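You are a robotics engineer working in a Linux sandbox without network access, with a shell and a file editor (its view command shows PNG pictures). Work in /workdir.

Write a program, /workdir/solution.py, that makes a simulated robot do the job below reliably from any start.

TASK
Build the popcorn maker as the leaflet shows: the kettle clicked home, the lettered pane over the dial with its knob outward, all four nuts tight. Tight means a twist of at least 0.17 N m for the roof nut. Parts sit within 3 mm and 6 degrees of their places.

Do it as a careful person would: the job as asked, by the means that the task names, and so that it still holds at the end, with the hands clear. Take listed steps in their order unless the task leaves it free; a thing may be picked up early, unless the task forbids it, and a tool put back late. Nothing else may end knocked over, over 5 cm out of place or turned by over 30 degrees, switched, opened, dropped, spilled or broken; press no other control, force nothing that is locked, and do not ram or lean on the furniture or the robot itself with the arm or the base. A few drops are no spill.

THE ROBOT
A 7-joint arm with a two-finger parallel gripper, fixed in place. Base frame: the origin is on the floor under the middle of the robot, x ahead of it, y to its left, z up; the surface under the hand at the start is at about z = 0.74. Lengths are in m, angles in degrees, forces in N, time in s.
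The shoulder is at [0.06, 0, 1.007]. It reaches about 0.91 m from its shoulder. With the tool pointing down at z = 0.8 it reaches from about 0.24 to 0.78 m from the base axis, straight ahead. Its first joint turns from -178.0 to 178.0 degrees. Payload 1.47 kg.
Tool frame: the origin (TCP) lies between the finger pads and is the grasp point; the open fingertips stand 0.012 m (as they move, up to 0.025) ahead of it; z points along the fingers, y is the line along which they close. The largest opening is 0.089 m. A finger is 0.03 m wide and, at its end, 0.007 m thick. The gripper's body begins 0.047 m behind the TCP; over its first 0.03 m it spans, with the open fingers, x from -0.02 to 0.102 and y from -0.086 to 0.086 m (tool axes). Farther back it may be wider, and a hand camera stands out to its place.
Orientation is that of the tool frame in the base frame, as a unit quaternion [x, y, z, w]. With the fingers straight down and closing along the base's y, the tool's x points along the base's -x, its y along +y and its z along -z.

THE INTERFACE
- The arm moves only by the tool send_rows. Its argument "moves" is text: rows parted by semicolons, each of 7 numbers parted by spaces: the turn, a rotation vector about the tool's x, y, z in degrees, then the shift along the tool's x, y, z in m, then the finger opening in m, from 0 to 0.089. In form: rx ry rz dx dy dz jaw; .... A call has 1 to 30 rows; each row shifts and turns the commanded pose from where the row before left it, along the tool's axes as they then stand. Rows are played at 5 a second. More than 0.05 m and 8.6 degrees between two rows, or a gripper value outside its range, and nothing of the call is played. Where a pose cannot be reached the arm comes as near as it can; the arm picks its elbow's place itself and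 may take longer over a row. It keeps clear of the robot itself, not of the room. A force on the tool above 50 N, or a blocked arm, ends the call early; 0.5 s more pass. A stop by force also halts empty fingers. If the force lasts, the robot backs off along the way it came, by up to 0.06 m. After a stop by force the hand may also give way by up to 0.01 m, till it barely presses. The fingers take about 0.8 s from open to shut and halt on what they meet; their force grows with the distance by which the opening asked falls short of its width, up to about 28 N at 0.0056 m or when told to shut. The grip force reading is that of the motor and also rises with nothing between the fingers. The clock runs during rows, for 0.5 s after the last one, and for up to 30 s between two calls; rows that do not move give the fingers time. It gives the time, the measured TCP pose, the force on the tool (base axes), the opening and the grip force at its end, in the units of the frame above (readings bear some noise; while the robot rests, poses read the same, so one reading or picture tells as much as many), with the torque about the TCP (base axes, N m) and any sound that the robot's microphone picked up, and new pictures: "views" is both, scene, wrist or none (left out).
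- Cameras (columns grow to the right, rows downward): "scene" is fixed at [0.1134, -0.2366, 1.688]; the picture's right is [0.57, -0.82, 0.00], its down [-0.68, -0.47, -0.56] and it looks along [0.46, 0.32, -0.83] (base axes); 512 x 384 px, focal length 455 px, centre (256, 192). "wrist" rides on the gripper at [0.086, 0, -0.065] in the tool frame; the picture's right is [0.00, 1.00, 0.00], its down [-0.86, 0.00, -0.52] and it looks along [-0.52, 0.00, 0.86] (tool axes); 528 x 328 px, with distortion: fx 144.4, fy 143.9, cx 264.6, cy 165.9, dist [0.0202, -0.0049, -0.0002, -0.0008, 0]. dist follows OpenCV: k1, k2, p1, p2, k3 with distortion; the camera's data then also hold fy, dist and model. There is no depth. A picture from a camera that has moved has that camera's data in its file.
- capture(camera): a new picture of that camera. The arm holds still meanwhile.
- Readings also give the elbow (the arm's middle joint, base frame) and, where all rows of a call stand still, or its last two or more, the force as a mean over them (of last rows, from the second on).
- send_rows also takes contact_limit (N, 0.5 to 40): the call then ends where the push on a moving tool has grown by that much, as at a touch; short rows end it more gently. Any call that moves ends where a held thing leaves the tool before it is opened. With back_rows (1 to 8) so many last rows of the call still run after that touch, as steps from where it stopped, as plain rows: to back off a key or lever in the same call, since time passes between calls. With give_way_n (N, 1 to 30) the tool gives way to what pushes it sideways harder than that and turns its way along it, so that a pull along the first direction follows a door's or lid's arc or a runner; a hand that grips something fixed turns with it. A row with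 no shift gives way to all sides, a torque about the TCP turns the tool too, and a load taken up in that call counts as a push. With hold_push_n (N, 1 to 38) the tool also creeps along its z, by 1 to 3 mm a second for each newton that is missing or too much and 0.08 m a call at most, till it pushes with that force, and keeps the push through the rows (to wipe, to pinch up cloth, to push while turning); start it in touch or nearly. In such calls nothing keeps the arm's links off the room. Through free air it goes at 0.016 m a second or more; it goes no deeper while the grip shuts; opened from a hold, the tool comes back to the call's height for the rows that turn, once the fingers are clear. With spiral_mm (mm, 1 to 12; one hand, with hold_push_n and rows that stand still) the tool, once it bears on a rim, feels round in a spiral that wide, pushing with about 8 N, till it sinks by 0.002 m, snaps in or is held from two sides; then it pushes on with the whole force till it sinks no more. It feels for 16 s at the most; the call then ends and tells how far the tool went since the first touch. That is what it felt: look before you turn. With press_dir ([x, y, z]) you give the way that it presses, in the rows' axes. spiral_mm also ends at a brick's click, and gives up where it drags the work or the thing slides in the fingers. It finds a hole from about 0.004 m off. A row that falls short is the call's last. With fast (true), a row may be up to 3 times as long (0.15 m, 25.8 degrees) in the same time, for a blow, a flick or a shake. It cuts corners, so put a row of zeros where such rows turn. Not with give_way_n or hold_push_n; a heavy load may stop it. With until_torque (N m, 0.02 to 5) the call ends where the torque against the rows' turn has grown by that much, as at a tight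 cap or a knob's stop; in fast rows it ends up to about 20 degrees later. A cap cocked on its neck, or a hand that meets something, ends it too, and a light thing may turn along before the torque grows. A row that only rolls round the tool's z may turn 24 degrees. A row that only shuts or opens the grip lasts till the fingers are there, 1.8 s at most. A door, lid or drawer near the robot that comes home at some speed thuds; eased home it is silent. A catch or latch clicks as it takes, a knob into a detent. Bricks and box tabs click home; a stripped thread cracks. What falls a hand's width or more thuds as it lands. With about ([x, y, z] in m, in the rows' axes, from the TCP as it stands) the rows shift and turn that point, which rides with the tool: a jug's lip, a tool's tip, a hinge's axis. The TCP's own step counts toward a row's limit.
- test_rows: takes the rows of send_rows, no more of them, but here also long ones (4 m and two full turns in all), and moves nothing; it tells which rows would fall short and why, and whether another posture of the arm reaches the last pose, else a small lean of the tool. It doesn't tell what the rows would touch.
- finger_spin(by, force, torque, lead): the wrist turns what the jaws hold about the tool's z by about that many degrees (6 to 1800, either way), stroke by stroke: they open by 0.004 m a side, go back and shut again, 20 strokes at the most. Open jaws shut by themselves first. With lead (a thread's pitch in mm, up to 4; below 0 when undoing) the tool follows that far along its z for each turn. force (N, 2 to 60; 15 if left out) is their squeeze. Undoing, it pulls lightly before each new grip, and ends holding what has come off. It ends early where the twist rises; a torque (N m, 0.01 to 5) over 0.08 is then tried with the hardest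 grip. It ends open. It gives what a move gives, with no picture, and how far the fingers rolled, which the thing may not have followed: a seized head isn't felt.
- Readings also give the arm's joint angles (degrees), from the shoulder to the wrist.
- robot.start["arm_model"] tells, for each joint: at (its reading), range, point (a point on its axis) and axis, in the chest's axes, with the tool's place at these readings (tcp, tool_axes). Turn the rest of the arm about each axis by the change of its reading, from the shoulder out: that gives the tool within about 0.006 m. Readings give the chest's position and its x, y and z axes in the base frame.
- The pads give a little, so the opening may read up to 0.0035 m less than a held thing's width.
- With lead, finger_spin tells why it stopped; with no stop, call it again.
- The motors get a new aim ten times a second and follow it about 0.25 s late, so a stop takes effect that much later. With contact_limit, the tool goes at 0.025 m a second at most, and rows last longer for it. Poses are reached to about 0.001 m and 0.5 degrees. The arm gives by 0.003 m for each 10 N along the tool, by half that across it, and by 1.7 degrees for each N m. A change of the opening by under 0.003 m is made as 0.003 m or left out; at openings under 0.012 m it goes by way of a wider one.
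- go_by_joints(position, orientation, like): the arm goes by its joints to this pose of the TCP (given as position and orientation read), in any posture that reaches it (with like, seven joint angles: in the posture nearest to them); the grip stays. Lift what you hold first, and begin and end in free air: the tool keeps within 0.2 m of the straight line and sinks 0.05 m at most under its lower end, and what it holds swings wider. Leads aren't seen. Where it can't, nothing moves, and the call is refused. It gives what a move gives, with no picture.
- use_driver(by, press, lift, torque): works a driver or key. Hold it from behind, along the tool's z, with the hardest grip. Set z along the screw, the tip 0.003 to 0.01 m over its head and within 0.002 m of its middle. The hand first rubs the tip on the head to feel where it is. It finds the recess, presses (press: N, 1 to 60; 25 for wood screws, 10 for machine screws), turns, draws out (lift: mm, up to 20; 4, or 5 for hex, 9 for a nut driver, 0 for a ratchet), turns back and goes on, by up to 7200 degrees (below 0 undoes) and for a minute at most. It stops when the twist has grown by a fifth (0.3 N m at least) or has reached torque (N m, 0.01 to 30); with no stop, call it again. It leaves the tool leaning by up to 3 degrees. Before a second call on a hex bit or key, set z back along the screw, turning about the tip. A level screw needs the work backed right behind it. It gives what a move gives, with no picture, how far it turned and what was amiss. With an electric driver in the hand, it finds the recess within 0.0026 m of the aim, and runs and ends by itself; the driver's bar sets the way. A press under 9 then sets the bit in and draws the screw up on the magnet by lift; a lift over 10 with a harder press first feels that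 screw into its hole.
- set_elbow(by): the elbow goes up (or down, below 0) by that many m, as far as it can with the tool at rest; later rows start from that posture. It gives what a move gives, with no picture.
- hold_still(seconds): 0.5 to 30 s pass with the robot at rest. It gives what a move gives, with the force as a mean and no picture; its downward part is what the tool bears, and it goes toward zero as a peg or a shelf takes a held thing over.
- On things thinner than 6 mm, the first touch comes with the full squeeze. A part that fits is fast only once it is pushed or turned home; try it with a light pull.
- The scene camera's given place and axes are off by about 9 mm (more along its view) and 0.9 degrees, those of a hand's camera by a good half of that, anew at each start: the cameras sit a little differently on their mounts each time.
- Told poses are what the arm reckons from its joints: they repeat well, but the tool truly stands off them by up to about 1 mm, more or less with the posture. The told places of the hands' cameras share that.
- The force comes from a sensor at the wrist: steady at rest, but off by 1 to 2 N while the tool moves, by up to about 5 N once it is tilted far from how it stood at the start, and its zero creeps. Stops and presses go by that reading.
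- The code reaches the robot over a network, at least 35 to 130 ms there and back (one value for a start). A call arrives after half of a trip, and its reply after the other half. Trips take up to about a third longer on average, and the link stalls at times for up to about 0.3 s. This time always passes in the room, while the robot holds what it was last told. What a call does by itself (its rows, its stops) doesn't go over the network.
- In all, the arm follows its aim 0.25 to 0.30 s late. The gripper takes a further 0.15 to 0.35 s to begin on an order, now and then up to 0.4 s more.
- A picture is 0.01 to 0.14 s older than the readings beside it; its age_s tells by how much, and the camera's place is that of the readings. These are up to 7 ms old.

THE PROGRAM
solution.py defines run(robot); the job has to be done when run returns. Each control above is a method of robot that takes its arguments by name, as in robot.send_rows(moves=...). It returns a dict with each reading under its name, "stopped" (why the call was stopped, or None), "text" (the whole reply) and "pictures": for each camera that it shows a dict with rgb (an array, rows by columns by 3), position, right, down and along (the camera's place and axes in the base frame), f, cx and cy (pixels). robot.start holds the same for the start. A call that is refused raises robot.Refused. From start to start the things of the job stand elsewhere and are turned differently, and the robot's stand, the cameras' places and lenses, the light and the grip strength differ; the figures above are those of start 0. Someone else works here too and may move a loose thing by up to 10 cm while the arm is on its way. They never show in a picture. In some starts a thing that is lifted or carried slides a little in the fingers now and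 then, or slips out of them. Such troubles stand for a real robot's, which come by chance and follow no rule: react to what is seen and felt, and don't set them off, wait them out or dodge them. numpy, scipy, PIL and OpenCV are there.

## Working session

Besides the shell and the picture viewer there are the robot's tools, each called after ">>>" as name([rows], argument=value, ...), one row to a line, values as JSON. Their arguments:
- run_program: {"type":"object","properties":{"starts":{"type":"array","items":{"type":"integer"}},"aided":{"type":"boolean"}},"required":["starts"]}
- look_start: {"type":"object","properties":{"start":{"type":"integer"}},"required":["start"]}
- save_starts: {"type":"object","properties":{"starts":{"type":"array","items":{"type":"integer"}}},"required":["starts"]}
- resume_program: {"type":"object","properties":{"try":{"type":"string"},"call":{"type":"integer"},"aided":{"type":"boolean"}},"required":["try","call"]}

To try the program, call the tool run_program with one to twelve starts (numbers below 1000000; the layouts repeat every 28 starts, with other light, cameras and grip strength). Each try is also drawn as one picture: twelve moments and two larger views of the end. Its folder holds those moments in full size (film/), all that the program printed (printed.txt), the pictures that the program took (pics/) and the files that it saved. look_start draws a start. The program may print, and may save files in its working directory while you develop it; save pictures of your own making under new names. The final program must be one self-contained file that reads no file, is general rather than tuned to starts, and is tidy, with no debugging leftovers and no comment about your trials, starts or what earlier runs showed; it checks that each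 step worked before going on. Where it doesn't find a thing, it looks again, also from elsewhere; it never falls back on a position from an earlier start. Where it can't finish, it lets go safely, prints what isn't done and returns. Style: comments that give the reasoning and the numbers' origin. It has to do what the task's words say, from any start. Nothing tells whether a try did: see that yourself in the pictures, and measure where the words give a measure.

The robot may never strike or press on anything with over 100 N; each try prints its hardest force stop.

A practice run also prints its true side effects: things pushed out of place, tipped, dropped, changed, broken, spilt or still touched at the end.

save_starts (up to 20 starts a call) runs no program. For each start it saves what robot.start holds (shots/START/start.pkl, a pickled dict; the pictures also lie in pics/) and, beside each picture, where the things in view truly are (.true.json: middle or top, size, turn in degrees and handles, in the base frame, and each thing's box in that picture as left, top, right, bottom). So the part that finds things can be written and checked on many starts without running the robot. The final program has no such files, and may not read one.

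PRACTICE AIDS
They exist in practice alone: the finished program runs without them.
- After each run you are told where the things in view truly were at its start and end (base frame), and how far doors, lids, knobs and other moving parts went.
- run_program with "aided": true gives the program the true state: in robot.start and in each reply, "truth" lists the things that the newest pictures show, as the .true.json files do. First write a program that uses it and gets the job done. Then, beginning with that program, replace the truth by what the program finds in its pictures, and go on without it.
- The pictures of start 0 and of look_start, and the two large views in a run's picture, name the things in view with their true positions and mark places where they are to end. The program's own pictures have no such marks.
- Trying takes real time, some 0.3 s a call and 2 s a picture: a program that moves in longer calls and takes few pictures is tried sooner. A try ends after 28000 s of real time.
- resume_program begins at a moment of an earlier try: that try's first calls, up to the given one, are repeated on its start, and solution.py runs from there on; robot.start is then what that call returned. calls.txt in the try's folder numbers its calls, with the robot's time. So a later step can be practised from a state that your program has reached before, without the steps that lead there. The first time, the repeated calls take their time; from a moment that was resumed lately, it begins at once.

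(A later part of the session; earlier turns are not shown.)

```bash
cd /workdir; cat dev/p7_look.py
```

```text
# ---------------------------------------------------------------------------- looking

KIT = {ROOF: 1, CATCHER: 1, POST: 4, RACK: 4, KETTLE: 1, LID: 1, NUT: 4, STIRRER: 1, PANE: 3,
       HATCH: 1}


def nearest_views(views, place, count=4):
    point = place + MAT * Z
    shown = [view for view in views if view.shows(view.project([point]))[0]]
    return sorted(shown or views, key=lambda view: flat_distance(view.camera.p, point))[:count]


class Bench(Hand):
    """Knows where everything is, and looks again when it is not."""

    def __init__(self, robot):
        super().__init__(robot)
        self.base = None
        self.surveys = 0
        self.drawn = 0.0  # how far the base has been slid

    def overview(self):
        """Eight pictures that cover the table; each time from somewhat different places."""
        self.arm.jaw, offset = OPEN, 0.06 * ((self.surveys + 1) % 3 - 1)
        self.surveys += 1
        _DEV['tag'] = 'survey'  #dev
        across = np.array([0.44, 0.20, -0.04, -0.28]) + offset
        return ([self.look(np.array([0.50, y, 1.09]), 0, 8) for y in across]
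                + [self.look(np.array([0.69, y, 1.09]), 0, 25) for y in across[::-1]])

    def calibrate(self, views):
        """Fits the base and the camera's mount together to pictures with the hand turned."""
        base, mount = self.base.pose, self.mount
        _DEV['tag'] = 'calibrate'  #dev
        azimuth = heading_of(base.p - SHOULDER)
        close = [self.look(base.p + out * level(azimuth + way) + 0.24 * Z, azimuth + way, lean)
                 for way, lean, out in ((100, 0, 0.11), (50, 28, 0), (0, 0, 0.08), (-50, 28, 0),
                                        (-100, 0, 0.11))]
        # First only the deck's rim, which cannot be mistaken; then its sockets too.
        for edges, reaches in ((base_outline(Z)[:64], (12, 10, 8, 6, 4)),
                               (base_outline(Z), (2, 1.5, 1.2))):
            def model(x, fresh):
                seen = placed(edges, moved(base, x[:6], Pose(base.p)))
                return [(view.mount_at(mount + x[6:]), seen) for view in close]

            x, quality = fit_edges(model, (0.01, 0.01, 0.004, 0, 0, 3, 0.01, 0.01, 0.01, 1, 1, 1),
                                   reaches)
            base, mount = moved(base, x[:6], Pose(base.p)), mount + x[6:]
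        log('cal', base, mount, quality)  #dev
        if quality < 0.6:
            raise Failed("the pictures of the base do not agree")
        self.base.pose, self.mount = base, mount
        for view in views + close:
            view.mount_at(mount).mask_hand()
        return close

    def move_base(self, pose):
        change = pose @ self.base.pose.inverse()
        for part in self.parts:
            if part.built:
                part.pose = change @ part.pose

    def find_base(self, views):
        survey = Survey(views)
        floor = self.floor or Floor(survey)
        place = survey.candidates(BASE, 1)[0]
        score, base = recognise(nearest_views(views, place), [BASE], place, floor)
        if score < 0.15:  # before its calibration the camera may be off by some pixels
            raise Failed("the base was not found")
        return base.pose

    def front_view(self, base):
        """A picture of the base's near face, which the others show only at a glancing angle."""
        toward_robot = level(heading_of(SHOULDER - base.p))
        face = base.p + 0.08 * toward_robot - 0.025 * Z
        return self.look_at(face[None], face + 0.12 * toward_robot + 0.22 * Z)

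    def survey(self):
        """Looks over the table and finds all that is not built in yet."""
        self.start_afresh()
        views = self.overview()
        if self.floor is None:
            self.base = Part(BASE, self.find_base(views))
            self.base.built, self.parts = True, [self.base]
            views += self.calibrate(views)
            views.append(self.front_view(self.base.pose))
            self.base.pose = toward_dial(views, self.base.pose)
        elif self.base_likeness(nearest_views(views, self.base.pose.p * (1, 1, 0))) < 0.4:
            pose = self.find_base(views)
            self.move_base(toward_dial(views + [self.front_view(pose)], pose))
            self.measure_base(self.close_looks(self.base))
        if self.floor is None:
            self.floor = Floor(Survey(views))
            self.leaflet = leaflet_points(self.maps(views), self.floor)
        self.find_parts(views)
        self.lost = False

    def maps(self, views):
        """Maps that end 0.1 m beside the mat: farther out are other people's things."""
        reach = np.array([0.0, self.floor.HALF[1] + 0.1])
        middle = self.floor.pose.p[:2]
        return Survey(views, middle - reach - (0.38, 0), middle + reach + (0.28, 0))

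    def wanted(self, *sorts):
        """How many parts of these sorts are not built in yet."""
        return (sum(KIT[sort] for sort in sorts)
                - sum(part.built and part.sort in sorts for part in self.parts))

    def find_parts(self, views):
        self.parts, survey = [part for part in self.parts if part.built], self.maps(views)
        for sort in (ROOF, CATCHER, POST, RACK, KETTLE, LID, NUT):
            sorts = [sort]
            if sort is NUT:
                # Other brass would confuse the search for the small parts.
                sorts = [small for small in SMALL if self.wanted(small)]
                for view, part in itertools.product(views, self.parts):
                    if part.sort is POST:
                        view.hide(part.pose(corners([(-0.012, -0.012, 0), (0.012, 0.012, 0.126)])))
                survey = self.maps(views)
            count = self.wanted(*sorts)
            places = survey.candidates(sort, count + 3, self.parts) if count else []
            found = [recognise(nearest_views(views, place), sorts, place, self.floor)
                     for place in places]
            for score, part in sorted(found, key=by_score):
                if count and score > 0.3 and all(flat_distance(part.middle(), other.middle()) > 0.015
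                                                 for other in self.parts):
                    log('found', part.sort.name, part.pose, round(score, 2))  #dev
                    part.certainty = score
                    self.parts.append(part)
                    count -= 1
        for rack in [part for part in self.parts if part.sort is RACK and self.wanted(*PANES)]:
            pane = pane_in(nearest_views(views, rack.pose.p * (1, 1, 0), 6), rack.pose)
            # A clear pane is easily missed from afar, so only a close look may empty a rack.
            pane = pane or Part(PANE, rack.pose)
            pane.rack = rack
            self.parts.append(pane)

    def close_looks(self, part):
        """Pictures of a part from three sides."""
        self.arm.jaw = OPEN
        self.withdraw()
        points = part.points()
        scale = 0.8 if part.sort in SMALL else 1.0
        over = part.middle() * (1, 1, 0) + (points[:, 2].max() + 0.135 * scale) * Z
        azimuth = heading_of(over - SHOULDER)
        offsets = [0.07 * scale * level(azimuth + way) for way in (60, -60, 180)]
        if part.sort in PANES:  # only its band shows well, and only from in front or behind
            points = points[points[:, 2] > points[:, 2].max() - 0.03]
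            back = azimuth + wrap(part.pose.yaw + 90 - azimuth, 180)
            offsets = [0.08 * level(back + way) for way in (0, -160, 160)]
        _DEV['tag'] = 'close ' + part.sort.name  #dev
        return [self.look_at(points, over + offset) for offset in offsets]

    def inspect(self, part):
        """Measures a loose part from near by. False if it is not where it was seen."""
        views = self.close_looks(part)
        if part.sort in PANES:
            part.rack.pose = recognise(views, [RACK], part.rack.pose.p, self.floor)[1].pose
            seen = pane_in(views, part.rack.pose)
        else:
            sorts = list(filter(self.wanted, SMALL)) if part.sort in SMALL else [part.sort]
            score, seen = recognise(views, sorts, part.middle(), self.floor)
            log('inspect', seen.sort.name, seen.pose, round(score, 2), np.round((seen.middle() - part.middle()) * 1e3, 1))  #dev
            seen = seen if score > 0.4 else None
        if seen:
            part.sort, part.pose, part.certainty = seen.sort, seen.pose, 1.0
        for v in views: dbg(part.sort.name, v, placed(part.sort.outline(part.pose.inverse()(v.camera.p)), part.pose))  #dev
        return seen is not None

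    def seek(self, sort, passed=()):
        """A loose part of a sort, other than those `passed` over, freshly measured."""
        kin = next((family for family in (SMALL, PANES) if sort in family), [sort])
        for attempt in range(2):
            if attempt:
                self.survey()
            loose = [part for part in self.parts
                     if part.sort in kin and not part.built and part not in passed]
            # The farthest first, while it has the most seats to choose from; then look-alikes.
            loose.sort(key=lambda part: -np.hypot(*part.pose.p[:2]) if part.sort is sort
                       else part.certainty)
            for part in loose:
                if not self.inspect(part):
                    self.parts.remove(part)
                    if PANE not in kin:
                        break  # it has been moved, and may now be in the way
                elif part.sort is sort:
                    return part
        raise Failed(f"no {sort.name} was found")

    def base_edges(self):
        """The base's outline; once the roof is on, that hides the deck and takes its place."""
        if any(part.sort is ROOF and part.built for part in self.parts):
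            return lambda eye: placed(roof_outline(eye), Pose(POST_TOP * Z))
        return base_outline

    def base_likeness(self, views):
        return likeness(views, self.base_edges(), self.base.pose)[0]

    def measure_base(self, views, sigma=0.003):
        pose, quality = fit_pose(views, self.base_edges(), self.base.pose,
                                 (sigma, sigma, 0, 0, 0, 600 * sigma))
        log('  base', pose, 'q', round(quality, 2), np.round((pose.p - self.base.pose.p) * 1e3, 1), round(wrap(pose.yaw - self.base.pose.yaw), 2))  #dev
        if quality < 0.25:
            self.lost = True
            raise Failed("the base is no longer where it was")
        self.move_base(pose)
```

```bash
cd /workdir; cat dev/p8_job.py
```

```text
# ---------------------------------------------------------------------------- the job

RODS = [quarter((ROD, ROD, 0)) for quarter in QUARTERS]

# The leaflet's steps, each with its seats in the base's frame, whose x axis points to the
# dial. The heights are those at which the parts rest when they are home.
STEPS = [(CATCHER, [Pose()]),
         (KETTLE, [Pose(0.028 * Z)]),
         (STIRRER, [Pose(0.040 * Z)]),
         (LID, [Pose(0.070 * Z)]),
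         (POST, [Pose(rod - 0.004 * Z) for rod in RODS]),
         (PANE, [upright(ROD * level(side), side - 90) for side in (90, 180, 270)]),
         (HATCH, [upright(ROD * X, -90)]),
         (ROOF, [Pose(POST_TOP * Z)]),
         (NUT, [Pose(rod + 0.125 * Z) for rod in RODS])]

# Places to try for a pane, along and across its slot, which takes it from about 1 mm off.
SEARCH = 0.001 * np.array([(0, 0), (1.2, 0), (-1.2, 0), (0, 1), (0, -1), (1.2, 1), (-1.2, -1),
                           (1.2, -1), (-1.2, 1), (2.5, 0), (-2.5, 0), (0, 2), (0, -2)])


def beside(site, points):
    """How far points lie from the maker when it stands at `site`."""
    return np.abs(site.inverse()(points)[..., :2]).max(-1) - BASE.radius


class Job(Bench):
    """Builds the parts in, one after another."""

    def free_spots(self, part, site):
        """A few flat places within easy reach that have room for the hand round them."""
        spots = flat_grid((0.38, -0.45), (0.62, 0.45), 0.02).reshape(-1, 3)
        spots = spots[(np.abs(self.floor.beyond(spots)) > part.sort.radius + 0.012)
                      & (np.abs(np.hypot(*spots.T[:2]) - 0.52) < 0.1)
                      & (np.abs(spots[:, 1] - self.floor.pose.p[1]) < self.floor.HALF[1])
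                      & (beside(site, spots) > 0.11)]
        taken = self.obstacles(but=part)
        room = np.array([flat_distance(taken, spot).min() for spot in spots]) - part.sort.radius
        cost = flat_distance(spots, part.middle()) - 5 * np.minimum(room, 0.08)
        chosen = []
        for spot in spots[np.argsort(cost)]:
            if all(flat_distance(spot, other) > 0.06 for other in chosen):
                chosen.append(spot)
        return chosen[:8]

    def lying_goals(self, part, spots):
        """Ways to lay a part on its side so that it can then be stood up."""
        sort, others, goals = part.sort, self.obstacles(but=part), []
        ways = itertools.product(spots, (-120, -90, 90, 120), sort.righting)
        for spot, way, grip in ways:
            axes = turn((heading_of(spot) + way + 90) * Z)
            pose = self.floor.rest(sort, spot, axes @ turn(90 * X))
            if (flat_distance(others, spot).min() > sort.height / 2 + 0.015
                    and self.drawback(pose @ grip.tool, grip.width + 0.016, others, 0.05) < 4):
                goals.append(pose if part.pose.tilt < 150
                             else self.floor.rest(sort, spot, axes @ turn(105 * X)))
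        return goals

    def shift(self, part, site):
        """Stands a part on a free flat spot, or else lays it there turned. False if it cannot."""
        sort, spots = part.sort, self.free_spots(part, site)
        if part.pose.tilt > 150:  # it is round, so we are free to choose its yaw
            others = self.obstacles(but=part)
            part.pose = min((part.pose @ upright((0, 0, 0), yaw) for yaw in ROUND),
                            key=lambda pose: self.drawback(pose @ TIPPING_GRIP.tool, 0.041, others, 0.05))
        standing = [self.floor.rest(sort, spot, turn(yaw * Z)) for spot in spots for yaw in ROUND]
        choice = self.plan(part, standing, sort.all_grips, 0.02)
        if choice is None and sort is POST and part.pose.tilt > 30:  # its two ends are alike
            part.pose = part.pose @ Pose(sort.height * Z, turn(180 * X))
            choice = self.plan(part, standing, sort.all_grips, 0.02)
        if choice is None and part.pose.tilt > 30:
            choice = self.plan(part, self.lying_goals(part, spots), sort.all_grips, 0.02)
        if choice:
            self.pick(part, choice[0])
            self.set_down(choice[1])
            self.release()
        return bool(choice)

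    def rake(self, part):
        """Pushes a part that the hand cannot get at to where it can, with a post as a rake."""
        arm, sort, post = self.arm, part.sort, self.seek(POST)
        others, beyond = self.obstacles(but=part), self.floor.beyond
        for way, heading in itertools.product((0.06, 0.10, 0.14, 0.18), ROUND):
            ahead = level(heading)
            track = part.middle() + np.outer(spread(-sort.radius - 0.022, way), ahead)
            there = part.pose + way * ahead
            # Nothing may be in the way, and the part cannot be pushed up onto the mat.
            if (min(flat_distance(others, spot).min() for spot in track) < sort.radius + 0.01
                    or beyond(part.middle()) > max(0, beyond(track[-1]) + 0.003)
                    or min(self.drawback(there @ grip.tool, grip.width + 0.016, others, 0.05)
                           for grip in sort.all_grips) > 2):
                continue
            starts = [self.floor.rest(POST, track[0], turn((heading + yaw) * Z)) for yaw in SQUARE]
            grip, start = self.plan(post, starts, POST.grips, 0.02) or (None, None)
            if grip and self.drawback(start @ grip.tool + way * ahead, 0.024, others, 0.02) < 9:
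                self.pick(post, grip)
                self.set_down(start)
                arm.go(arm.aim + (self.floor.height(track, 0.012).max() - start.p[2] + 0.003) * Z)
                arm.push(arm.aim + (way + 0.012) * ahead, step=0.005, contact_limit=4)
                arm.go(arm.aim + -0.005 * ahead)
                part.pose = there
                return self.put_away()
        raise Failed(f"the hand cannot get at the {sort.name}")

    def site(self, parts=()):
        """Where to build: so near that the hand can stand upright over every rod."""
        def spare(pose):
            axes = hand_axes(heading_of(pose.p))
            return min(wrist_state(Pose(pose(rod + 0.17 * Z), axes))[0] for rod in RODS)

        base = self.base
        inward = -level(heading_of(base.pose.p - SHOULDER))
        front, way = max(base.points(), key=lambda point: point @ inward), 0.0
        # The base stays on the mat, well within 0.05 m of where it stood, and short of `parts`.
        while (spare(base.pose + way * inward) < 0.05 and way + self.drawn < 0.039
               and self.floor.beyond(front + way * inward) < -0.008
               and not any(self.in_the_way(part, base.pose + way * inward) for part in parts)):
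            way += 0.004
        log('draw', way, spare(base.pose), spare(base.pose + way * inward))  #dev
        return base.pose + (way if way > 0.01 else 0) * inward

    def in_the_way(self, part, site):
        now, then = (beside(pose, part.points()).min() for pose in (self.base.pose, site))
        return then < min(0.012, now - 0.001)

    def prepare(self):
        """Clears the site, and slides the base there by its pedestal."""
        arm, base, site = self.arm, self.base, self.site()
        for part in self.parts[1:]:
            # Nuts come last, when the maker stands tall. Beside it the hand then needs 0.07 m,
            # and more for a nut that lies, which only a close look tells.
            gap = beside(site, part.middle())
            if not (self.in_the_way(part, site) or part.sort in SMALL and gap < 0.105):
                continue
            if not self.inspect(part):
                self.lost = True
                raise Failed(f"the {part.sort.name} is no longer where it was")
            if self.in_the_way(part, site) or part.sort is NUT and (gap < 0.07 or part.pose.tilt > 4):
                self.shift(part, site)
        goal = self.site(self.parts[1:])
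        way = goal.p - base.pose.p
        if not way.any():
            return
        choice = self.plan(base, [goal], BASE.grips, 0.02)
        if choice is None:
            raise Failed("the hand cannot get at the base")
        self.approach(base, choice[0])
        self.close_on(base, choice[0])
        self.drawn += np.linalg.norm(way)
        # Aiming a little higher takes weight off its feet, so that it slides and does not tip.
        arm.push(arm.aim + 0.005 * Z)
        arm.push(arm.aim + way, step=0.005)
        arm.push(arm.aim + -0.005 * Z)
        self.release()
        base.pose = goal
        self.measure_base(self.close_looks(base))

    def fetch(self, sort, vacant):
        """Picks up a part so that it can go into a vacant seat. Gives its pose in that seat."""
        seats = [seat @ upright((0, 0, 0), yaw) for seat in vacant for yaw in sort.yaws]
        passed = []  # parts that the hand cannot get at, perhaps until a neighbour is gone
        for _ in range(6):
            part = self.seek(sort, passed)
            goals = [self.base.pose @ each for each in seats]
            # How a tipped part sits in the fingers is too uncertain for fitting it.
            steady = sort in PANES or part.pose.tilt < 4
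            choice = steady and self.plan(part, goals, sort.grips, sort.stroke)
            if choice:
                self.pick(part, choice[0])
                return seats[goals.index(choice[1])]
            if sort not in PANES and self.shift(part, self.base.pose):
                continue
            if len(passed) + 1 < len(vacant):
                passed.append(part)
            elif sort is not POST and self.wanted(POST):
                self.rake(part)
            else:
                break
        raise Failed(f"the {sort.name} cannot be taken so that it fits")

    def line_up(self, seat):
        """Holds the part over the mouth of its seat, by a fresh look at both."""
        sort = self.held.sort
        hover = (sort.stroke + sort.slide) * Z
        self.travel(within_reach(self.base.pose @ seat @ self.hold.inverse() + hover), rest=1)
        _DEV['tag'] = 'hover ' + sort.name  #dev
        view = self.watch_held()
        if sort is not ROOF:  # the roof hides the deck
            self.measure_base([view], 0.0005)
        tool = self.base.pose @ seat @ self.hold.inverse()
        if self.drawback(tool, self.grip.width + 0.004, self.obstacles(), sort.stroke) == np.inf:
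            raise Failed(f"the {sort.name} has slid too far in the fingers")
        self.arm.go(within_reach(tool + hover))

    def enter(self, goal):
        """Brings the held part from above into the mouth of its seat, or onto its rim."""
        arm, stroke = self.arm, self.held.sort.stroke
        tool = goal @ self.hold.inverse() + stroke * Z
        if arm.push(tool + 0.004 * Z, step=0.004, contact_limit=3):
            arm.settle(tool + 0.004 * Z, point=self.hold.p, tries=4)
            return arm.push(arm.aim + -0.009 * Z, step=0.0015, contact_limit=2)
        return False

    def gauge(self, goal):
        """Feels how a pane has slid and turned in the fingers, by touching it on two rods."""
        arm, edge, clear = self.arm, [], self.held.sort.slide * Z
        for end in (-1, 1):
            tool = goal @ Pose((0.018 * end, 0, ROD_TOP)) @ self.hold.inverse()
            arm.go(within_reach(tool + clear))
            if all(arm.push(tool + z * Z, step=0.0015, contact_limit=2) for z in (0.015, -0.010)):
                raise Failed(f"the {self.held.sort.name} misses the rods")
            edge.append((arm.tool @ self.hold).inverse()(goal((ROD * end, 0, ROD_TOP))))
            arm.go(arm.aim + 0.005 * Z, within_reach(tool + clear))
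        (x, _, z), rise_of_middle = edge[1] - edge[0], np.mean(edge, 0)[2]
        swing = np.array([0, 0, 0, 0, -np.degrees(np.arctan(z / x)), 0])
        log('  gauge', round(rise_of_middle * 1e3, 1), round(swing[4], 2))  #dev
        self.hold = moved(self.hold @ Pose(rise_of_middle * Z), swing,
                          Pose(self.grip.pads, self.hold.R))

    def enter_slot(self, goal, mouth):
        """Finds the slot for the held pane, `mouth` above its goal, by touching lightly.

        Pressing and feeling round would not do: a push on one corner turns it in the fingers.
        """
        arm, up = self.arm, goal.R[:, 2]
        for along, across in SEARCH:
            arm.go(arm.aim + 0.003 * up)
            arm.settle(goal @ Pose((along, across, mouth + 0.003)) @ self.hold.inverse(),
                       point=self.hold.p, tries=4)
            arm.push(arm.aim + -0.011 * up, step=0.001, contact_limit=2)
            if self.above(goal) < mouth - 0.0025:
                log('  entered', along, across)  #dev
                return True
        return False

    def wiggle(self):
        """Presses lightly and turns the part to and fro, for its corners to find their way."""
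        tool, axis = self.arm.aim, Pose((self.arm.aim @ self.hold).p)
        poses = [moved(tool, np.array([0, 0, 0, 0, 0, yaw]), axis)
                 for yaw in (1, 2, 3, 2, 1, 0, -1, -2, -3, -2, -1, 0)]
        self.arm.play(poses, hold_push_n=3, press_dir=(-tool.R[2]).tolist())

    def lower(self, goal):
        """Pushes the held part down, gently, feeling round if it sticks. True if it seems home."""
        arm, sort = self.arm, self.held.sort
        # A long part that stops a little short may only have slid, and cannot fall from there.
        slack = sort.slide if sort.stroke > 0.1 else 0.0025
        remedies = [lambda: self.feel(3, spiral=3), self.wiggle, lambda: self.feel(3, spiral=5)]
        for _ in range(12):
            left = self.above(goal)
            log('  above', round(left * 1e3, 1), 'side', np.round(((arm.tool @ self.hold).p - goal.p)[:2] * 1e3, 1))  #dev
            arm.push(arm.aim + -(left + 0.003) * Z, step=0.004 if left > 0.02 else 0.002,
                     contact_limit=5)
            stuck = self.above(goal) > left - 0.002
            if stuck and self.above(goal) > slack:
                self.watch_held()
            if self.above(goal) < (slack if stuck else 0.0025):
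                log('  home', round(self.above(goal) * 1e3, 1), 'side', np.round(((arm.tool @ self.hold).p - goal.p)[:2] * 1e3, 1))  #dev
                return True
            if stuck:
                if sort in PANES or not remedies:
                    break
                remedies.pop(0)()
        return False

    def insert(self, goal):
        """Takes the held part from above its seat down into it. True if it seems home."""
        sort = self.held.sort
        if sort in PANES:
            self.gauge(goal)
            self.arm.go(goal @ self.hold.inverse() + (ROD_TOP + 0.005) * Z)
            self.arm.push(self.arm.aim + -0.010 * Z, contact_limit=2)
            return self.enter_slot(goal, POST_TOP) and self.lower(goal)
        entered = self.enter(goal)
        if sort is NUT:
            return self.screw_down(goal)
        if not entered and self.above(goal) > max(0.0025, sort.stroke - 0.006):
            self.feel(3, spiral=3)
        return self.lower(goal)

    def lift_out(self, goal):
        rest = self.held.sort.stroke + 0.015 - self.above(goal)
        if rest > 0 and not self.arm.push(self.arm.aim + rest * Z, step=0.004, contact_limit=10):
            raise Failed(f"the {self.held.sort.name} is stuck")

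    def excess(self, part):
        """How far a part stands above where it is thought to be, felt with the shut fingers."""
        # On the pin in the kettle, on the catcher's wall, and else on top. One fingertip does
        # it, so that nothing wedges between the two; at a post their edge passes by the rod.
        spots = {KETTLE: 0.036 * Z, CATCHER: self.grip.spot + 0.008 * Z}
        felt = self.touch(part.pose(spots.get(part.sort, part.sort.height * Z)),
                          0.021 * X if part.sort is POST else 0.0035 * Y)
        if felt is None:
            self.lost = True
            raise Failed(f"the {part.sort.name} is not in its place")
        return felt

    def click(self):
        """Presses the kettle, which the shut fingers touch, until it is heard to snap home."""
        for force in (24, 32):  # its catch takes about 20 N
            if "snap" not in self.arm.sounds:
                self.feel(force)
        return "snap" in self.arm.sounds

    def screw_down(self, goal):
        """Spins the held nut, which rests on its rod, until it is tight."""
        arm = self.arm
        log('  nut rests', round(self.above(goal) * 1e3, 1))  #dev
        # On its thread a nut rests 0.005 m above its seat; higher, it is on the rod's end.
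        if self.above(goal) > 0.0065:
            self.feel(3, spiral=3)
            log('  nut rests', round(self.above(goal) * 1e3, 1))  #dev
        if not 0.002 < self.above(goal) < 0.0073:
            return False
        arm.loaded = False  # the fingers let go between strokes
        # It takes about six turns, and a call ends after two and a half. The pitch is 1 mm.
        # The twist asked is half as much again as the 0.17 N m needed.
        for _ in range(5):
            arm.call("finger_spin", by=1440, lead=1.0, torque=0.25, force=15)
            if arm.stopped:
                break
        if "torque asked" not in str(arm.stopped):
            self.unscrew()
        return True

    def unscrew(self):
        """Takes off a nut that has not taken the thread, or has seized on its way."""
        arm = self.arm
        for _ in range(4):
            arm.loaded = False
            arm.call("finger_spin", by=-1440, lead=-1.0, torque=0.5, force=15)
            # The call ends with the fingers open, unless they hold what has come off.
            arm.loaded = 0.001 < arm.gap < self.grip.width + 0.002
            if arm.loaded:
                break
        raise Failed("a nut does not screw down")

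    def build_in(self, sort, vacant):
        """Puts one part into one of the vacant seats, and strikes that off the list."""
        seat = self.fetch(sort, vacant)
        part, arm, inside = self.held, self.arm, False
        for _ in range(3):
            if not inside:
                self.line_up(seat)
            goal = self.base.pose @ seat
            arm.sounds.clear()
            if not (self.lower(goal) if inside else self.insert(goal)):
                self.lift_out(goal)
                inside = False
                continue
            self.release()
            part.pose = goal + (part.pose(self.grip.spot) - goal(self.grip.spot)) * (1, 1, 0)
            excess = self.excess(part)
            home = excess < 0.004 and self.click() if sort is KETTLE else excess < 0.002
            arm.go(arm.aim + 0.02 * Z, step=0.01)
            if home:
                part.pose, part.built = goal, True
                vacant.remove(min(vacant, key=lambda each: flat_distance(each.p, seat.p)))
                return
            part.pose = part.pose + excess * Z
            arm.grip(self.grip.width + 0.006)
            self.close_on(part, self.grip)
            inside = sort.stroke > 0.1
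            if sort is NUT:
                self.unscrew()
            elif inside:
                self.wiggle()
            else:
                self.lift_out(goal)
        raise Failed(f"the {sort.name} does not go home")

    def put_away(self):
        """Sets the held part down where it is safe: a pane in a rack, others on a free spot."""
        arm, part = self.arm, self.held
        arm.push(self.above_all(arm.aim), step=0.005, contact_limit=10)
        self.watch_held()
        if part.sort in PANES:
            full = [each.rack for each in self.parts
                    if each.sort in PANES and not each.built and each is not part]
            racks = [each for each in self.parts if each.sort is RACK and each not in full]
            # Leaning toward the robot, as the slot allows, it comes within reach more easily.
            goals = [rack.pose @ quarter @ Pose(R=turn(lean * X))
                     for rack in racks for quarter in QUARTERS[::2] for lean in (0, -4, 4)]
        else:
            goals = [self.floor.rest(part.sort, spot, turn(yaw * Z))
                     for spot in self.free_spots(part, self.base.pose) for yaw in ROUND]
        others = self.obstacles()
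        goal = min(goals, key=lambda goal: self.drawback(goal @ self.hold.inverse(),
                                                         self.grip.width + 0.006, others, 0.03))
        if part.sort not in PANES:
            self.set_down(goal)
            return self.release()
        self.travel(goal @ self.hold.inverse() + (RACK.height + part.sort.slide) * Z)
        if not self.enter_slot(goal, RACK.height):
            raise Failed(f"the {part.sort.name} does not go into a rack")
        arm.push(goal @ self.hold.inverse(), contact_limit=3)
        self.release()
        part.rack = racks[goals.index(goal) // 6]

    def let_go(self):
        """Frees the hand and takes it up clear."""
        arm = self.arm
        if self.held and self.held is not self.base and arm.loaded and arm.gap > 0.001:
            try:
                self.put_away()
            except Failed:
                # Whatever is below, it is better set on that than dropped.
                arm.loaded, self.lost = False, True
                arm.push(arm.aim.at_height(TABLE + 0.03), step=0.005, contact_limit=3)
        self.held, arm.loaded = None, False
        arm.grip(min(OPEN, arm.gap + 0.008))
        arm.push(arm.aim + 0.03 * Z, step=0.005, contact_limit=10)
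        self.withdraw()

    def attempt(self, step, *arguments):
        """Tries a step a few times, looking afresh after each mishap."""
        for again in range(5):
            try:
                if again:
                    self.let_go()
                if self.lost or again > 1:
                    self.survey()
                step(*arguments)
                return True
            except (Failed, self.arm.robot.Refused) as mishap:
                print(f"Mishap: {mishap}.")
                log('MISHAP', mishap)  #dev
        return False


def run(robot):
    job = Job(robot)
    left = [(sort, list(seats)) for sort, seats in STEPS]
    left = job.restore(left)  #dev
    if job.attempt(job.prepare):
        job.checkpoint(left)  #dev
        while left and job.attempt(job.build_in, *left[0]):
            left = [(sort, vacant) for sort, vacant in left if vacant]
            job.checkpoint(left)  #dev
    try:
        job.let_go()
    except (Failed, robot.Refused) as mishap:
        print(f"The hand may not be clear: {mishap}.")
    if left:
        print("Not built in: " + ", ".join(f"{len(seats)} {sort.name}" for sort, seats in left) + ".")
    else:
        print("The popcorn maker is built.")
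#<dev
import pickle as _pk, glob as _gl, traceback as _tb
_SORTS = {s.name: s for s in (BASE, CATCHER, KETTLE, STIRRER, LID, POST, RACK, PANE, HATCH, ROOF, NUT)}
def _checkpoint(s, left):
    k = 17 - sum(len(v) for _, v in left); log('=== done', k, left and left[0][0].name); P = lambda p: (p.p, p.R)
    _pk.dump(dict(k=k, left=[(q.name, [P(x) for x in v]) for q, v in left], t=s.arm.reply['time'], tcp=s.arm.tool.p, mount=s.mount, aim=P(s.arm.aim), jaw=s.arm.jaw, call=_DEV['call'], floor=P(s.floor.pose), leaflet=s.leaflet, surveys=s.surveys,
        parts=[(p.sort.name, P(p.pose), p.built, s.parts.index(p.rack) if hasattr(p, 'rack') and p.rack in s.parts else None) for p in s.parts]), open(f"ck_{k:02d}_c{_DEV['call']}.pkl", 'wb'))
def _restore(s, left):
    if s.arm.reply['time'] < 1: return left
    for f in sorted(_gl.glob('/workdir/runs/*/ck_*.pkl'))[::-1]:
        d = _pk.load(open(f, 'rb'))
        if 'floor' in d and abs(d['t'] - s.arm.reply['time']) < 0.3 and np.allclose(d['tcp'], s.arm.tool.p, atol=3e-4):
            s.mount, s.arm.aim, s.arm.jaw, _DEV['call'], s.leaflet, s.surveys, s.drawn = d['mount'], Pose(*d['aim']), d['jaw'], d['call'], d['leaflet'], d['surveys'], 1
            s.lost = False; s.floor = Floor.__new__(Floor); s.floor.pose = Pose(*d['floor'])
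            s.parts = [Part(_SORTS[n], Pose(*p)) for n, p, _, _ in d['parts']]
            for part, (_, _, built, rack) in zip(s.parts, d['parts']):
                part.built = built
                if rack is not None: part.rack = s.parts[rack]
            s.base = s.parts[0]; return [(_SORTS[n], [Pose(*x) for x in v]) for n, v in d['left']]
    raise Exception('no checkpoint')
Job.checkpoint, Job.restore, _run = _checkpoint, _restore, run
def run(robot):
    try: _run(robot)
    except Exception: log(_tb.format_exc()); print(_tb.format_exc()[-200:])
#>dev
```

```bash
cd /workdir; cat dev/lg.sh; tail -30 runs/028_start168/log.txt | cut -c1-260
```

```text
#!/bin/bash
# lg.sh RUN from-pattern [to-pattern] [width] [extra exclude]
f=$(ls -d /workdir/runs/$1*|head -1)/log.txt
sed -n "/${2:-.}/,/${3:-ZZZZ}/p" $f | grep -v "cand \|rec \|elbow\|found \|grip 0.0\|grip 0 -> 0.0000\|${5:-ZZZZ}" | sed -E "s/, 'press_dir[^}]*//; s/\| ft_torque[^/]*//; s/\/ ft_torque[^/]*//; s/stopped in row [0-9]*: //; s/the force on the tool changed by as much.*/CONTACT/; s/; the commanded[^|]*//; s/ \| None//; s/ p[0-9]+\] +/] /; s/\{'contact_limit': ([0-9]+)\}/cl\1/; s/\{'hold_push_n': ([0-9]+)\}/push\1/; s/([0-9]\.[0-9]*[1-9])0+ /\1 /g; s/ +/ /g; s/0\.([0-9]{3})/.\1/g; s/mean force[^/]*//; s/it sank and bears again, or is held from two sides/SANK/; s/gap [.0-9]* //" | cut -c1-${4:-170}
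    print(job.attempt(right), [(p.sort.name, round(p.pose.tilt)) for p in job.parts if p.sort in (POST, NUT, STIRRER)])
          ~~~~~~~~~~~^^^^^^^
  File "solution.py", line 2035, in attempt
    step(*arguments)
    ~~~~^^^^^^^^^^^^
  File "solution.py", line 2124, in right
    if not any(job.shift(p, site) and not setattr(p, 'certainty', 0) for p in todo): raise Failed('cannot shift')
           ~~~^^^^^^^^^^^^^^^^^^^^^^^^^^^^^^^^^^^^^^^^^^^^^^^^^^^^^^^^^^^^^^^^^^^^^
  File "solution.py", line 2124, in <genexpr>
    if not any(job.shift(p, site) and not setattr(p, 'certainty', 0) for p in todo): raise Failed('cannot shift')
               ~~~~~~~~~^^^^^^^^^
  File "solution.py", line 1687, in shift
    self.set_down(choice[1])
    ~~~~~~~~~~~~~^^^^^^^^^^^
  File "solution.py", line 1385, in set_down
    self.watch_held()
    ~~~~~~~~~~~~~~~^^
  File "solution.py", line 1346, in watch_held
    scores = likeness([view], sort.outline, pose, drops)
  File "solution.py", line 528, in likeness
    edges = placed(outline(pose.inverse()(view.camera.p)), pose)
                   ~~~~~~~^^^^^^^^^^^^^^^^^^^^^^^^^^^^^^^
  File "solution.py", line 644, in post_outline
    return np.vstack(edges)
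           ~~~~~~~~~^^^^^^^
    return _nx.concatenate(arrs, 0, dtype=dtype, casting=casting)
           ~~~~~~~~~~~~~~~^^^^^^^^^^^^^^^^^^^^^^^^^^^^^^^^^^^^^^^
ValueError: need at least one array to concatenate
```

```bash
cd /workdir; bash dev/lg.sh 028_start168 "staged" "Traceback" 200 | head -60
```

```text
[302s c140] === staged
[310s c143] go_by_joints {'position': [0.46, 0.2, 1.04], 'orientation': [.9961946980917454, 0.0, .08715574274765815, 0.0], 'like': [26.56505117707799, -10.0, 0.0, 120.0, 0.0, 63.22466038200762, 3.6109
[327s c159] pane <.5976 -.2286 .748 yaw 90.4 tilt 1.2> [0.27, 0.0] [0. 0.]
[327s c159] pane <.5332 -.2299 .748 yaw 87.9 tilt 1.0> [0.0, 0.16] [0.2 0. ]
[327s c159] pane <.7332 -.2297 .748 yaw 90.4 tilt 4.0> [0.0, 0.0] [0. 0.]
[327s c159] pane <.663 -.2339 .748 yaw 89.7 tilt 0.8> [0.0, 0.01] [0.01 0. ]
[370s c166] inspect post <.4093 .4511 .758 yaw 89.9 tilt 90.0> 0.5 [ 3.4 -0.4 0. ]
[386s c173] inspect nut <.4144 .099 0.74 yaw -0.0 tilt 0.0> 0.74 [-0.4 1.4 0. ]
[404s c180] inspect nut <.4295 .3339 0.74 yaw 0.0 tilt 0.0> 0.75 [1.8 0.7 0. ]
[420s c187] inspect nut <.378 -.2767 .7524 yaw 149.9 tilt 90.0> 0.53 [0.5 3.3 0. ]
[428s c191] go_by_joints {'position': [0.46, 0.2, 1.04], 'orientation': [.9961946980917454, 0.0, .08715574274765815, 0.0], 'like': [26.56505117707799, -10.0, 0.0, 120.0, 0.0, 63.22466038200762, 3.6109
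[440s c197] inspect nut <0.47 -.1553 .7524 yaw -89.5 tilt 90.0> 0.56 [2.5 2.4 3.4]
[453s c204] inspect stirrer <.4222 -.1835 0.74 yaw 165.6 tilt 0.0> 0.58 [0.6 2. 0. ]
[453s c204] plan post <.4093 .4511 .758 yaw 89.9 tilt 90.0> inf None
[453s c204] plan post <.5333 .4509 .758 yaw 89.9 tilt 90.0> inf None
[453s c204] plan post <.5333 .4509 .758 yaw 89.9 tilt 90.0> inf None
[453s c204] plan nut <.378 -.2767 .7524 yaw 149.9 tilt 90.0> inf None
[453s c204] plan nut <.378 -.2767 .7524 yaw 149.9 tilt 90.0> 0.35 (<.3835 -.2672 .7693 yaw -120.1 tilt 180.0>, <.3801 -.268 .7693 yaw -95.4 tilt 180.0>)
[458s c206] pregrasp nut 0.6 [-0.8 -0.3 0. ]
[464s c211] settle 2 [-0.9 0.21 0. ]
[465s c212] grip 0 -> .0244 28.0000 [-0.1 0.3 0.3]
[471s c216] held nut like 0.61 0.62 d [-0. -0.2 0.1] -1.7 TRUE [-0.4 -0.2 -0. ] tilt 90 vs 90
[474s c218] rows 9 cl3 off [ 0.1 -0.6 10. ] <.3802 -.2688 .7705 yaw -95.5 tilt 179.7> F [-0.2 0.2 0.3] | CONTACT
[493s c227] inspect nut <.3797 -.2801 .7524 yaw 177.6 tilt 90.0> 0.59 [ 0.1 -0.5 -0. ]
[493s c227] plan post <.5333 .4509 .758 yaw 89.9 tilt 90.0> inf None
[493s c227] plan post <.4093 .4511 .758 yaw 89.9 tilt 90.0> inf None
[493s c227] plan post <.4093 .4511 .758 yaw 89.9 tilt 90.0> 2.81 (<.462 .451 .7779 yaw 179.9 tilt 155.0>, <.4245 .2218 .7699 yaw -61.3 tilt 155.0>)
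[506s c230] pregrasp post 0.55 [-0. -0.4 0. ]
[511s c234] settle 1 [-0.26 0.16 0. ]
[513s c235] grip 0 -> 0.02 28.2 [-0.1 -0.5 0.7]
[525s c240] Traceback (most recent call last):
```

```bash
cd /workdir; bash dev/lg.sh 028_start185 "staged" "Traceback" 200 | head -70
```

```text
[298s c141] === staged
[305s c144] go_by_joints {'position': [0.46, 0.2, 1.04], 'orientation': [.9961946980917454, 0.0, .08715574274765815, 0.0], 'like': [26.56505117707799, -10.0, 0.0, 120.0, 0.0, 63.22466038200762, 3.6109
[321s c160] pane <.6638 -0.28 .748 yaw 89.6 tilt 2.3> [0.0, 0.13] [0.14 0. ]
[321s c160] pane <.5991 -0.28 .748 yaw 89.9 tilt 2.7> [0.72, 0.0] [0. 0.]
[321s c160] pane <.7286 -.2799 .748 yaw 90.0 tilt 2.3> [0.0, 0.0] [0. 0.]
[321s c160] pane <.534 -.2802 .748 yaw 89.9 tilt 2.9> [0.0, 0.1] [0.08 0. ]
[365s c167] inspect post <.3883 0.35 .758 yaw 54.1 tilt 90.0> 0.49 [ 0. -2.2 0. ]
[381s c174] inspect nut <.3967 .028 0.74 yaw -0.0 tilt 0.0> 0.79 [-0.4 -0.4 0. ]
[397s c181] inspect stirrer <.339 -.0459 .7465 yaw 76.3 tilt 90.0> 0.03 [-6. -8.5 -2.5]
[397s c181] MISHAP gone
[407s c187] go_by_joints {'position': [0.46, 0.2, 1.04], 'orientation': [.9961946980917454, 0.0, .08715574274765815, 0.0], 'like': [26.56505117707799, -10.0, 0.0, 120.0, 0.0, 63.22466038200762, 3.6109
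[424s c203] pane <.5992 -.2798 .748 yaw 90.1 tilt 2.9> [0.74, 0.0] [0. 0.]
[424s c203] pane <.6636 -.2791 .748 yaw 89.6 tilt 0.9> [0.0, 0.46] [0.46 0. ]
[424s c203] pane <.5331 -.2797 .748 yaw 90.3 tilt 2.1> [0.0, 0.0] [0. 0.]
[424s c203] pane <.7295 -.2792 .748 yaw 90.0 tilt 2.8> [0.0, 0.0] [0. 0.]
[468s c210] inspect nut <.3154 -.1295 0.74 yaw 0.0 tilt 0.0> 0.78 [-0.8 -0.2 0. ]
[486s c217] inspect nut <.3965 .0282 0.74 yaw 0.0 tilt 0.0> 0.8 [-0.4 -0.1 0. ]
[501s c224] inspect nut <.3968 -.2979 .7524 yaw 143.2 tilt 90.0> 0.6 [-0.6 -0. 0. ]
[522s c232] inspect nut <.3834 .4691 .7524 yaw -165.6 tilt 90.0> 0.68 [ 1.3 -3.6 2.5]
[537s c239] inspect stirrer <.521 -.1496 .7545 yaw -126.0 tilt 90.0> 0.59 [-0.3 -0.2 0. ]
[537s c239] plan nut <.3968 -.2979 .7524 yaw 143.2 tilt 90.0> inf None
[537s c239] plan nut <.3968 -.2979 .7524 yaw 143.2 tilt 90.0> 0.45 (<.4034 -.2891 .7693 yaw -126.8 tilt 180.0>, <.4003 -.348 .7693 yaw -101.2 tilt 180.0>)
[548s c242] pregrasp nut 0.63 [ 0.1 -0. 0. ]
[552s c245] settle 0 [-0.19 0.12 -0. ]
[554s c246] grip 0 -> .0244 25.7 [-0.1 -0.9 0.4]
[559s c250] held nut like 0.61 0.61 d [-0.1 0.3 -0.2] -0.9 TRUE [125.3 69.3 29.4] tilt 3 vs 90
[562s c252] rows 9 cl3 off [-0.3 -0. 10.1] <.3999 -.348 .7687 yaw -101.2 tilt 179.7> F [ 0.1 -0.3 0.6] | CONTACT
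[571s c258] go_by_joints {'position': [0.46, 0.2, 1.04], 'orientation': [.9961946980917454, 0.0, .08715574274765815, 0.0], 'like': [26.56505117707799, -10.0, 0.0, 120.0, 0.0, 63.22466038200762, 3.6109
[585s c264] inspect nut <.3998 -.3587 .7524 yaw 169.3 tilt 90.0> 0.62 [ 1.9 0.2 -0.1]
[585s c264] plan nut <.3998 -.3587 .7524 yaw 169.3 tilt 90.0> 6.34 (<.4052 -.3302 .7705 yaw 79.3 tilt 141.0>, <.4048 -.3326 .769 yaw -105.0 tilt 129.0>)
[595s c267] pregrasp nut 0.84 [-0.1 -0.7 0. ]
[600s c271] settle 1 [-0.18 0.27 0. ]
[602s c272] grip 0 -> .0244 26.1 [-0.1 -0.6 -0.1]
[612s c277] held nut like 0.8 0.81 d [-0.2 -0.5 -2.2] 1.5 TRUE [124.7 70. 33.4] tilt 3 vs 0
[615s c279] rows 9 cl3 off [ 0.2 -0.4 9.8] <.4054 -.3321 .769 yaw -104.6 tilt 129.0> F [ 0. -0.5 0.1] | CONTACT
[634s c288] inspect nut <.4006 -.3503 0.74 yaw 0.0 tilt 0.0> 0.77 [0.1 0.1 0.2]
[634s c288] plan nut <.3834 .4691 .7524 yaw -165.6 tilt 90.0> inf None
[634s c288] plan nut <.3834 .4691 .7524 yaw -165.6 tilt 90.0> 0.39 (<.3807 .4798 .7693 yaw 104.4 tilt 180.0>, <.3786 .3314 .7693 yaw 131.0 tilt 180.0>)
[644s c291] pregrasp nut 0.84 [-0. -0.4 0. ]
[649s c295] settle 1 [-0.26 0.39 -0. ]
[651s c296] grip 0 -> .0249 25.9 [ 0.1 -0.7 0.4]
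[656s c300] held nut like 0.8 0.8 d [-0.2 0.2 0. ] 0.4 TRUE [-1.1 0.7 0.2] tilt 90 vs 90
[658s c302] rows 9 cl3 off [ 0.4 0.5 27.1] <.3787 .3324 .7864 yaw 131.0 tilt 179.6> F [-0.7 -0.4 0.8] | CONTACT
[675s c311] inspect nut <.3873 .3265 .7434 yaw 14.4 tilt 33.2> 0.39 [ 7.7 -8.9 -18.9]
[675s c311] MISHAP gone
[685s c317] go_by_joints {'position': [0.46, 0.2, 1.04], 'orientation': [.9961946980917454, 0.0, .08715574274765815, 0.0], 'like': [26.56505117707799, -10.0, 0.0, 120.0, 0.0, 63.22466038200762, 3.6109
[702s c333] pane <.5995 -.2796 .748 yaw 90.1 tilt 2.8> [0.74, 0.03] [0. 0.05]
[702s c333] pane <.6648 -.2792 .748 yaw 89.6 tilt 1.6> [0.0, 0.51] [0.5 0. ]
[702s c333] pane <.5338 -.2795 .748 yaw 90.9 tilt 2.4> [0.0, 0.22] [0.2 0. ]
[702s c333] pane <.729 -.2796 .748 yaw 90.0 tilt 2.5> [0.0, 0.0] [0. 0.]
[746s c340] inspect post <.3888 .3539 .758 yaw 52.6 tilt 90.0> 0.49 [-0.1 0.9 0. ]
[761s c347] inspect nut <.4005 -.3502 0.74 yaw 0.0 tilt 0.0> 0.76 [-1. 0. 0.]
[768s c351] go_by_joints {'position': [0.46, 0.2, 1.04], 'orientation': [.9961946980917454, 0.0, .08715574274765815, 0.0], 'like': [26.56505117707799, -10.0, 0.0, 120.0, 0.0, 63.22466038200762, 3.6109
[780s c357] inspect nut <.3155 -.1295 0.74 yaw -0.0 tilt 0.0> 0.78 [-0.8 -0.2 0. ]
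[800s c365] inspect nut <.3896 .3156 0.74 yaw -0.0 tilt 0.0> 0.7 [-0.5 -0.2 0. ]
[815s c372] inspect nut <.3965 .0282 0.74 yaw 0.0 tilt 0.0> 0.78 [-0.5 -0.1 0. ]
[831s c379] inspect stirrer <.5211 -.1497 .7545 yaw -126.9 tilt 90.0> 0.56 [-0.1 -0.2 0. ]
[831s c379] plan post <.3888 .3539 .758 yaw 52.6 tilt 90.0> inf None
[831s c379] plan post <.4873 .2786 .758 yaw 52.6 tilt 90.0> inf None
[831s c379] plan post <.4873 .2786 .758 yaw 52.6 tilt 90.0> inf None
[831s c379] plan stirrer <.5211 -.1497 .7545 yaw -126.9 tilt 90.0> inf None
[831s c379] plan stirrer <.5211 -.1497 .7545 yaw -126.9 tilt 90.0> 0.07 (<.5035 -.1365 .7744 yaw -36.9 tilt 180.0>, <.3806 -.264 .7664 yaw -95.4 tilt 180.0>)
[837s c381] pregrasp stirrer 0.68 [-0.3 0.2 0. ]
[840s c383] rows 9 cl4 off [-0.1 -0.7 2.9] <.503 -.1371 .7773 yaw -36.4 tilt 180.0> F [-0.9 -1. 0.6] | CONTACT
[840s c383] MISHAP the fingers met something on their way to the stirrer
[849s c389] go_by_joints {'position': [0.46, 0.2, 1.04], 'orientation': [.9961946980917454, 0.0, .08715574274765815, 0.0], 'like': [26.56505117707799, -10.0, 0.0, 120.0, 0.0, 63.22466038200762, 3.6109
[868s c405] pane <.5989 -0.28 .748 yaw 90.1 tilt 2.8> [0.73, 0.0] [0. 0.]
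[868s c405] pane <.6634 -0.28 .748 yaw 89.8 tilt 2.2> [0.0, 0.07] [0.06 0. ]
[868s c405] pane <.7291 -0.28 .748 yaw 89.9 tilt 2.5> [0.0, 0.0] [0. 0.]
[868s c405] pane <.534 -.2799 .748 yaw 90.3 tilt 2.6> [0.0, 0.13] [0.1 0. ]
```

```bash
cd /workdir; bash dev/lg.sh 028_start147 "staged" "Traceback" 200 | head -70; grep -n "found post\|cand post" runs/028_start147/log.txt | sed -n 1,40p | cut -c1-120
```

```text
[270s c124] === staged
[277s c127] go_by_joints {'position': [0.46, 0.2, 1.04], 'orientation': [.9961946980917454, 0.0, .08715574274765815, 0.0], 'like': [26.56505117707799, -10.0, 0.0, 120.0, 0.0, 63.22466038200762, 3.6109
[295s c143] pane <.5973 -.1802 .748 yaw 91.2 tilt 1.5> [0.36, 0.0] [0. 0.]
[295s c143] pane <.6623 -.1788 .748 yaw 89.8 tilt 0.7> [0.0, 0.12] [0.12 0. ]
[295s c143] pane <.7298 -.1797 .748 yaw 89.4 tilt 2.8> [0.0, 0.0] [0. 0.]
[295s c143] pane <.5333 -.1788 .748 yaw 90.1 tilt 2.2> [0.0, 0.15] [0.17 0. ]
[337s c150] inspect post <.4065 .3767 0.75 yaw 153.0 tilt 90.0> 0.25 [-8.1 4.5 -8. ]
[337s c150] MISHAP gone
[346s c156] go_by_joints {'position': [0.46, 0.2, 1.04], 'orientation': [.9961946980917454, 0.0, .08715574274765815, 0.0], 'like': [26.56505117707799, -10.0, 0.0, 120.0, 0.0, 63.22466038200762, 3.6109
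[364s c172] pane <.5974 -.1793 .748 yaw 90.6 tilt 1.7> [0.36, 0.0] [0. 0.]
[364s c172] pane <.6625 -.1799 .748 yaw 90.1 tilt 0.9> [0.0, 0.0] [0. 0.]
[364s c172] pane <.7281 -.1799 .748 yaw 90.4 tilt 2.0> [0.0, 0.0] [0. 0.]
[364s c172] pane <.5342 -.1799 .748 yaw 88.7 tilt 2.0> [0.0, 0.0] [0. 0.]
[406s c179] inspect post <0.4 .3971 0.75 yaw 147.9 tilt 90.0> 0.29 [-6. 5.5 0. ]
[406s c179] MISHAP gone
[416s c185] go_by_joints {'position': [0.46, 0.2, 1.04], 'orientation': [.9961946980917454, 0.0, .08715574274765815, 0.0], 'like': [26.56505117707799, -10.0, 0.0, 120.0, 0.0, 63.22466038200762, 3.6109
[433s c201] pane <.5983 -.1798 .748 yaw 90.3 tilt 1.9> [0.47, 0.0] [0. 0.]
[433s c201] pane <.6635 -.1797 .748 yaw 89.6 tilt 1.2> [0.0, 0.21] [0.21 0. ]
[433s c201] pane <.5328 -.1805 .748 yaw 89.5 tilt 2.9> [0.0, 0.18] [0.2 0. ]
[433s c201] pane <.7314 -.1808 .748 yaw 91.3 tilt 3.9> [0.0, 0.0] [0. 0.]
[476s c208] inspect post <.4059 .3928 0.75 yaw 155.0 tilt 90.0> 0.28 [-8.1 4. 0. ]
[476s c208] MISHAP gone
[485s c214] go_by_joints {'position': [0.46, 0.2, 1.04], 'orientation': [.9961946980917454, 0.0, .08715574274765815, 0.0], 'like': [26.56505117707799, -10.0, 0.0, 120.0, 0.0, 63.22466038200762, 3.6109
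[503s c230] pane <.5972 -.1797 .748 yaw 89.9 tilt 0.7> [0.24, 0.0] [0. 0.]
[503s c230] pane <.6622 -.1791 .748 yaw 90.4 tilt 0.9> [0.0, 0.12] [0.11 0. ]
[503s c230] pane <.7294 -0.18 .748 yaw 89.6 tilt 2.4> [0.0, 0.0] [0. 0.]
[503s c230] pane <.5326 -.1798 .748 yaw 89.3 tilt 3.0> [0.0, 0.18] [0.2 0. ]
[546s c237] inspect post <.4064 .3766 0.75 yaw 147.7 tilt 90.0> 0.29 [-1.5 0.5 -8. ]
[546s c237] MISHAP gone
[555s c243] go_by_joints {'position': [0.46, 0.2, 1.04], 'orientation': [.9961946980917454, 0.0, .08715574274765815, 0.0], 'like': [26.56505117707799, -10.0, 0.0, 120.0, 0.0, 63.22466038200762, 3.6109
[573s c259] pane <.5974 -.1802 .748 yaw 90.7 tilt 1.7> [0.37, 0.0] [0. 0.]
[573s c259] pane <.6642 -.1802 .748 yaw 89.8 tilt 1.6> [0.0, 0.16] [0.15 0. ]
[573s c259] pane <.7302 -.1796 .748 yaw 89.8 tilt 2.8> [0.0, 0.0] [0. 0.]
[573s c259] pane <.5315 -.1798 .748 yaw 89.9 tilt 3.2> [0.0, 0.03] [0.03 0. ]
[615s c266] inspect post <.4061 .3772 0.75 yaw 152.4 tilt 90.0> 0.28 [-4. 3.9 0. ]
[615s c266] MISHAP gone
25:[45s c29 p14]    cand post [0.5205 0.5235] 0.8400
26:[45s c29 p14]    cand post [0.5225 0.3075] 0.8200
27:[45s c29 p14]    cand post [0.5225 0.4555] 0.6900
28:[45s c29 p14]    cand post [0.5225 0.3835] 0.5300
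29:[45s c29 p14]    cand post [0.5325 0.2875] 0.3100
30:[45s c29 p14]    cand post [0.5345 0.5055] 0.2800
31:[45s c29 p14]    cand post [0.5265 0.3295] 0.2800
39:[45s c29 p14] found post <0.5221 0.3149 0.7480 yaw 88.2 tilt 0.0> 0.6300
40:[45s c29 p14] found post <0.5230 0.3848 0.7480 yaw 0.3 tilt 0.0> 0.6300
41:[45s c29 p14] found post <0.5220 0.4543 0.7480 yaw -4.9 tilt 0.0> 0.5800
42:[45s c29 p14] found post <0.5212 0.5238 0.7480 yaw 1.8 tilt 0.0> 0.5600
123:[97s c48 p22]    cand post [0.5225 0.5235] 0.7900
124:[97s c48 p22]    cand post [0.5225 0.3775] 0.7600
125:[97s c48 p22]    cand post [0.5225 0.3155] 0.7500
126:[97s c48 p22]    cand post [0.5225 0.4515] 0.4400
127:[97s c48 p22]    cand post [0.4305 0.2555] 0.3800
128:[97s c48 p22]    cand post [0.4745 0.0195] 0.3100
129:[97s c48 p22]    cand post [0.4765 0.1595] 0.2700
137:[97s c48 p22] found post <0.5217 0.3852 0.7480 yaw 88.6 tilt 0.0> 0.6200
138:[97s c48 p22] found post <0.5231 0.4546 0.7480 yaw 2.9 tilt 0.0> 0.5700
139:[97s c48 p22] found post <0.5222 0.3146 0.7480 yaw -2.9 tilt 0.0> 0.5500
140:[97s c48 p22] found post <0.5207 0.5242 0.7480 yaw -0.8 tilt 0.0> 0.5400
255:[295s c143 p52]    cand post [0.5225 0.4495] 0.7800
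256:[295s c143 p52]    cand post [0.5245 0.3855] 0.5500
257:[295s c143 p52]    cand post [0.5225 0.3095] 0.5400
258:[295s c143 p52]    cand post [0.4345 0.4015] 0.5400
259:[295s c143 p52]    cand post [0.4505 0.4295] 0.5200
260:[295s c143 p52]    cand post [0.4305 0.2915] 0.4600
261:[295s c143 p52]    cand post [0.4385 0.3775] 0.4400
269:[295s c143 p52] found post <0.5234 0.3151 0.7480 yaw 1.2 tilt 0.0> 0.6000
270:[295s c143 p52] found post <0.5219 0.4538 0.7480 yaw 0.1 tilt 0.0> 0.5500
271:[295s c143 p52] found post <0.5229 0.3843 0.7480 yaw -0.5 tilt 0.0> 0.5300
272:[295s c143 p52] found post <0.4088 0.3755 0.7580 yaw 146.8 tilt 90.0> 0.4000
357:[364s c172 p63]    cand post [0.5225 0.3095] 0.7600
358:[364s c172 p63]    cand post [0.5225 0.4575] 0.6600
359:[364s c172 p63]    cand post [0.4625 0.4675] 0.5600
360:[364s c172 p63]    cand post [0.4485 0.4455] 0.5100
361:[364s c172 p63]    cand post [0.4345 0.4215] 0.5000
362:[364s c172 p63]    cand post [0.5225 0.3835] 0.4600
363:[364s c172 p63]    cand post [0.4285 0.2355] 0.4000
```

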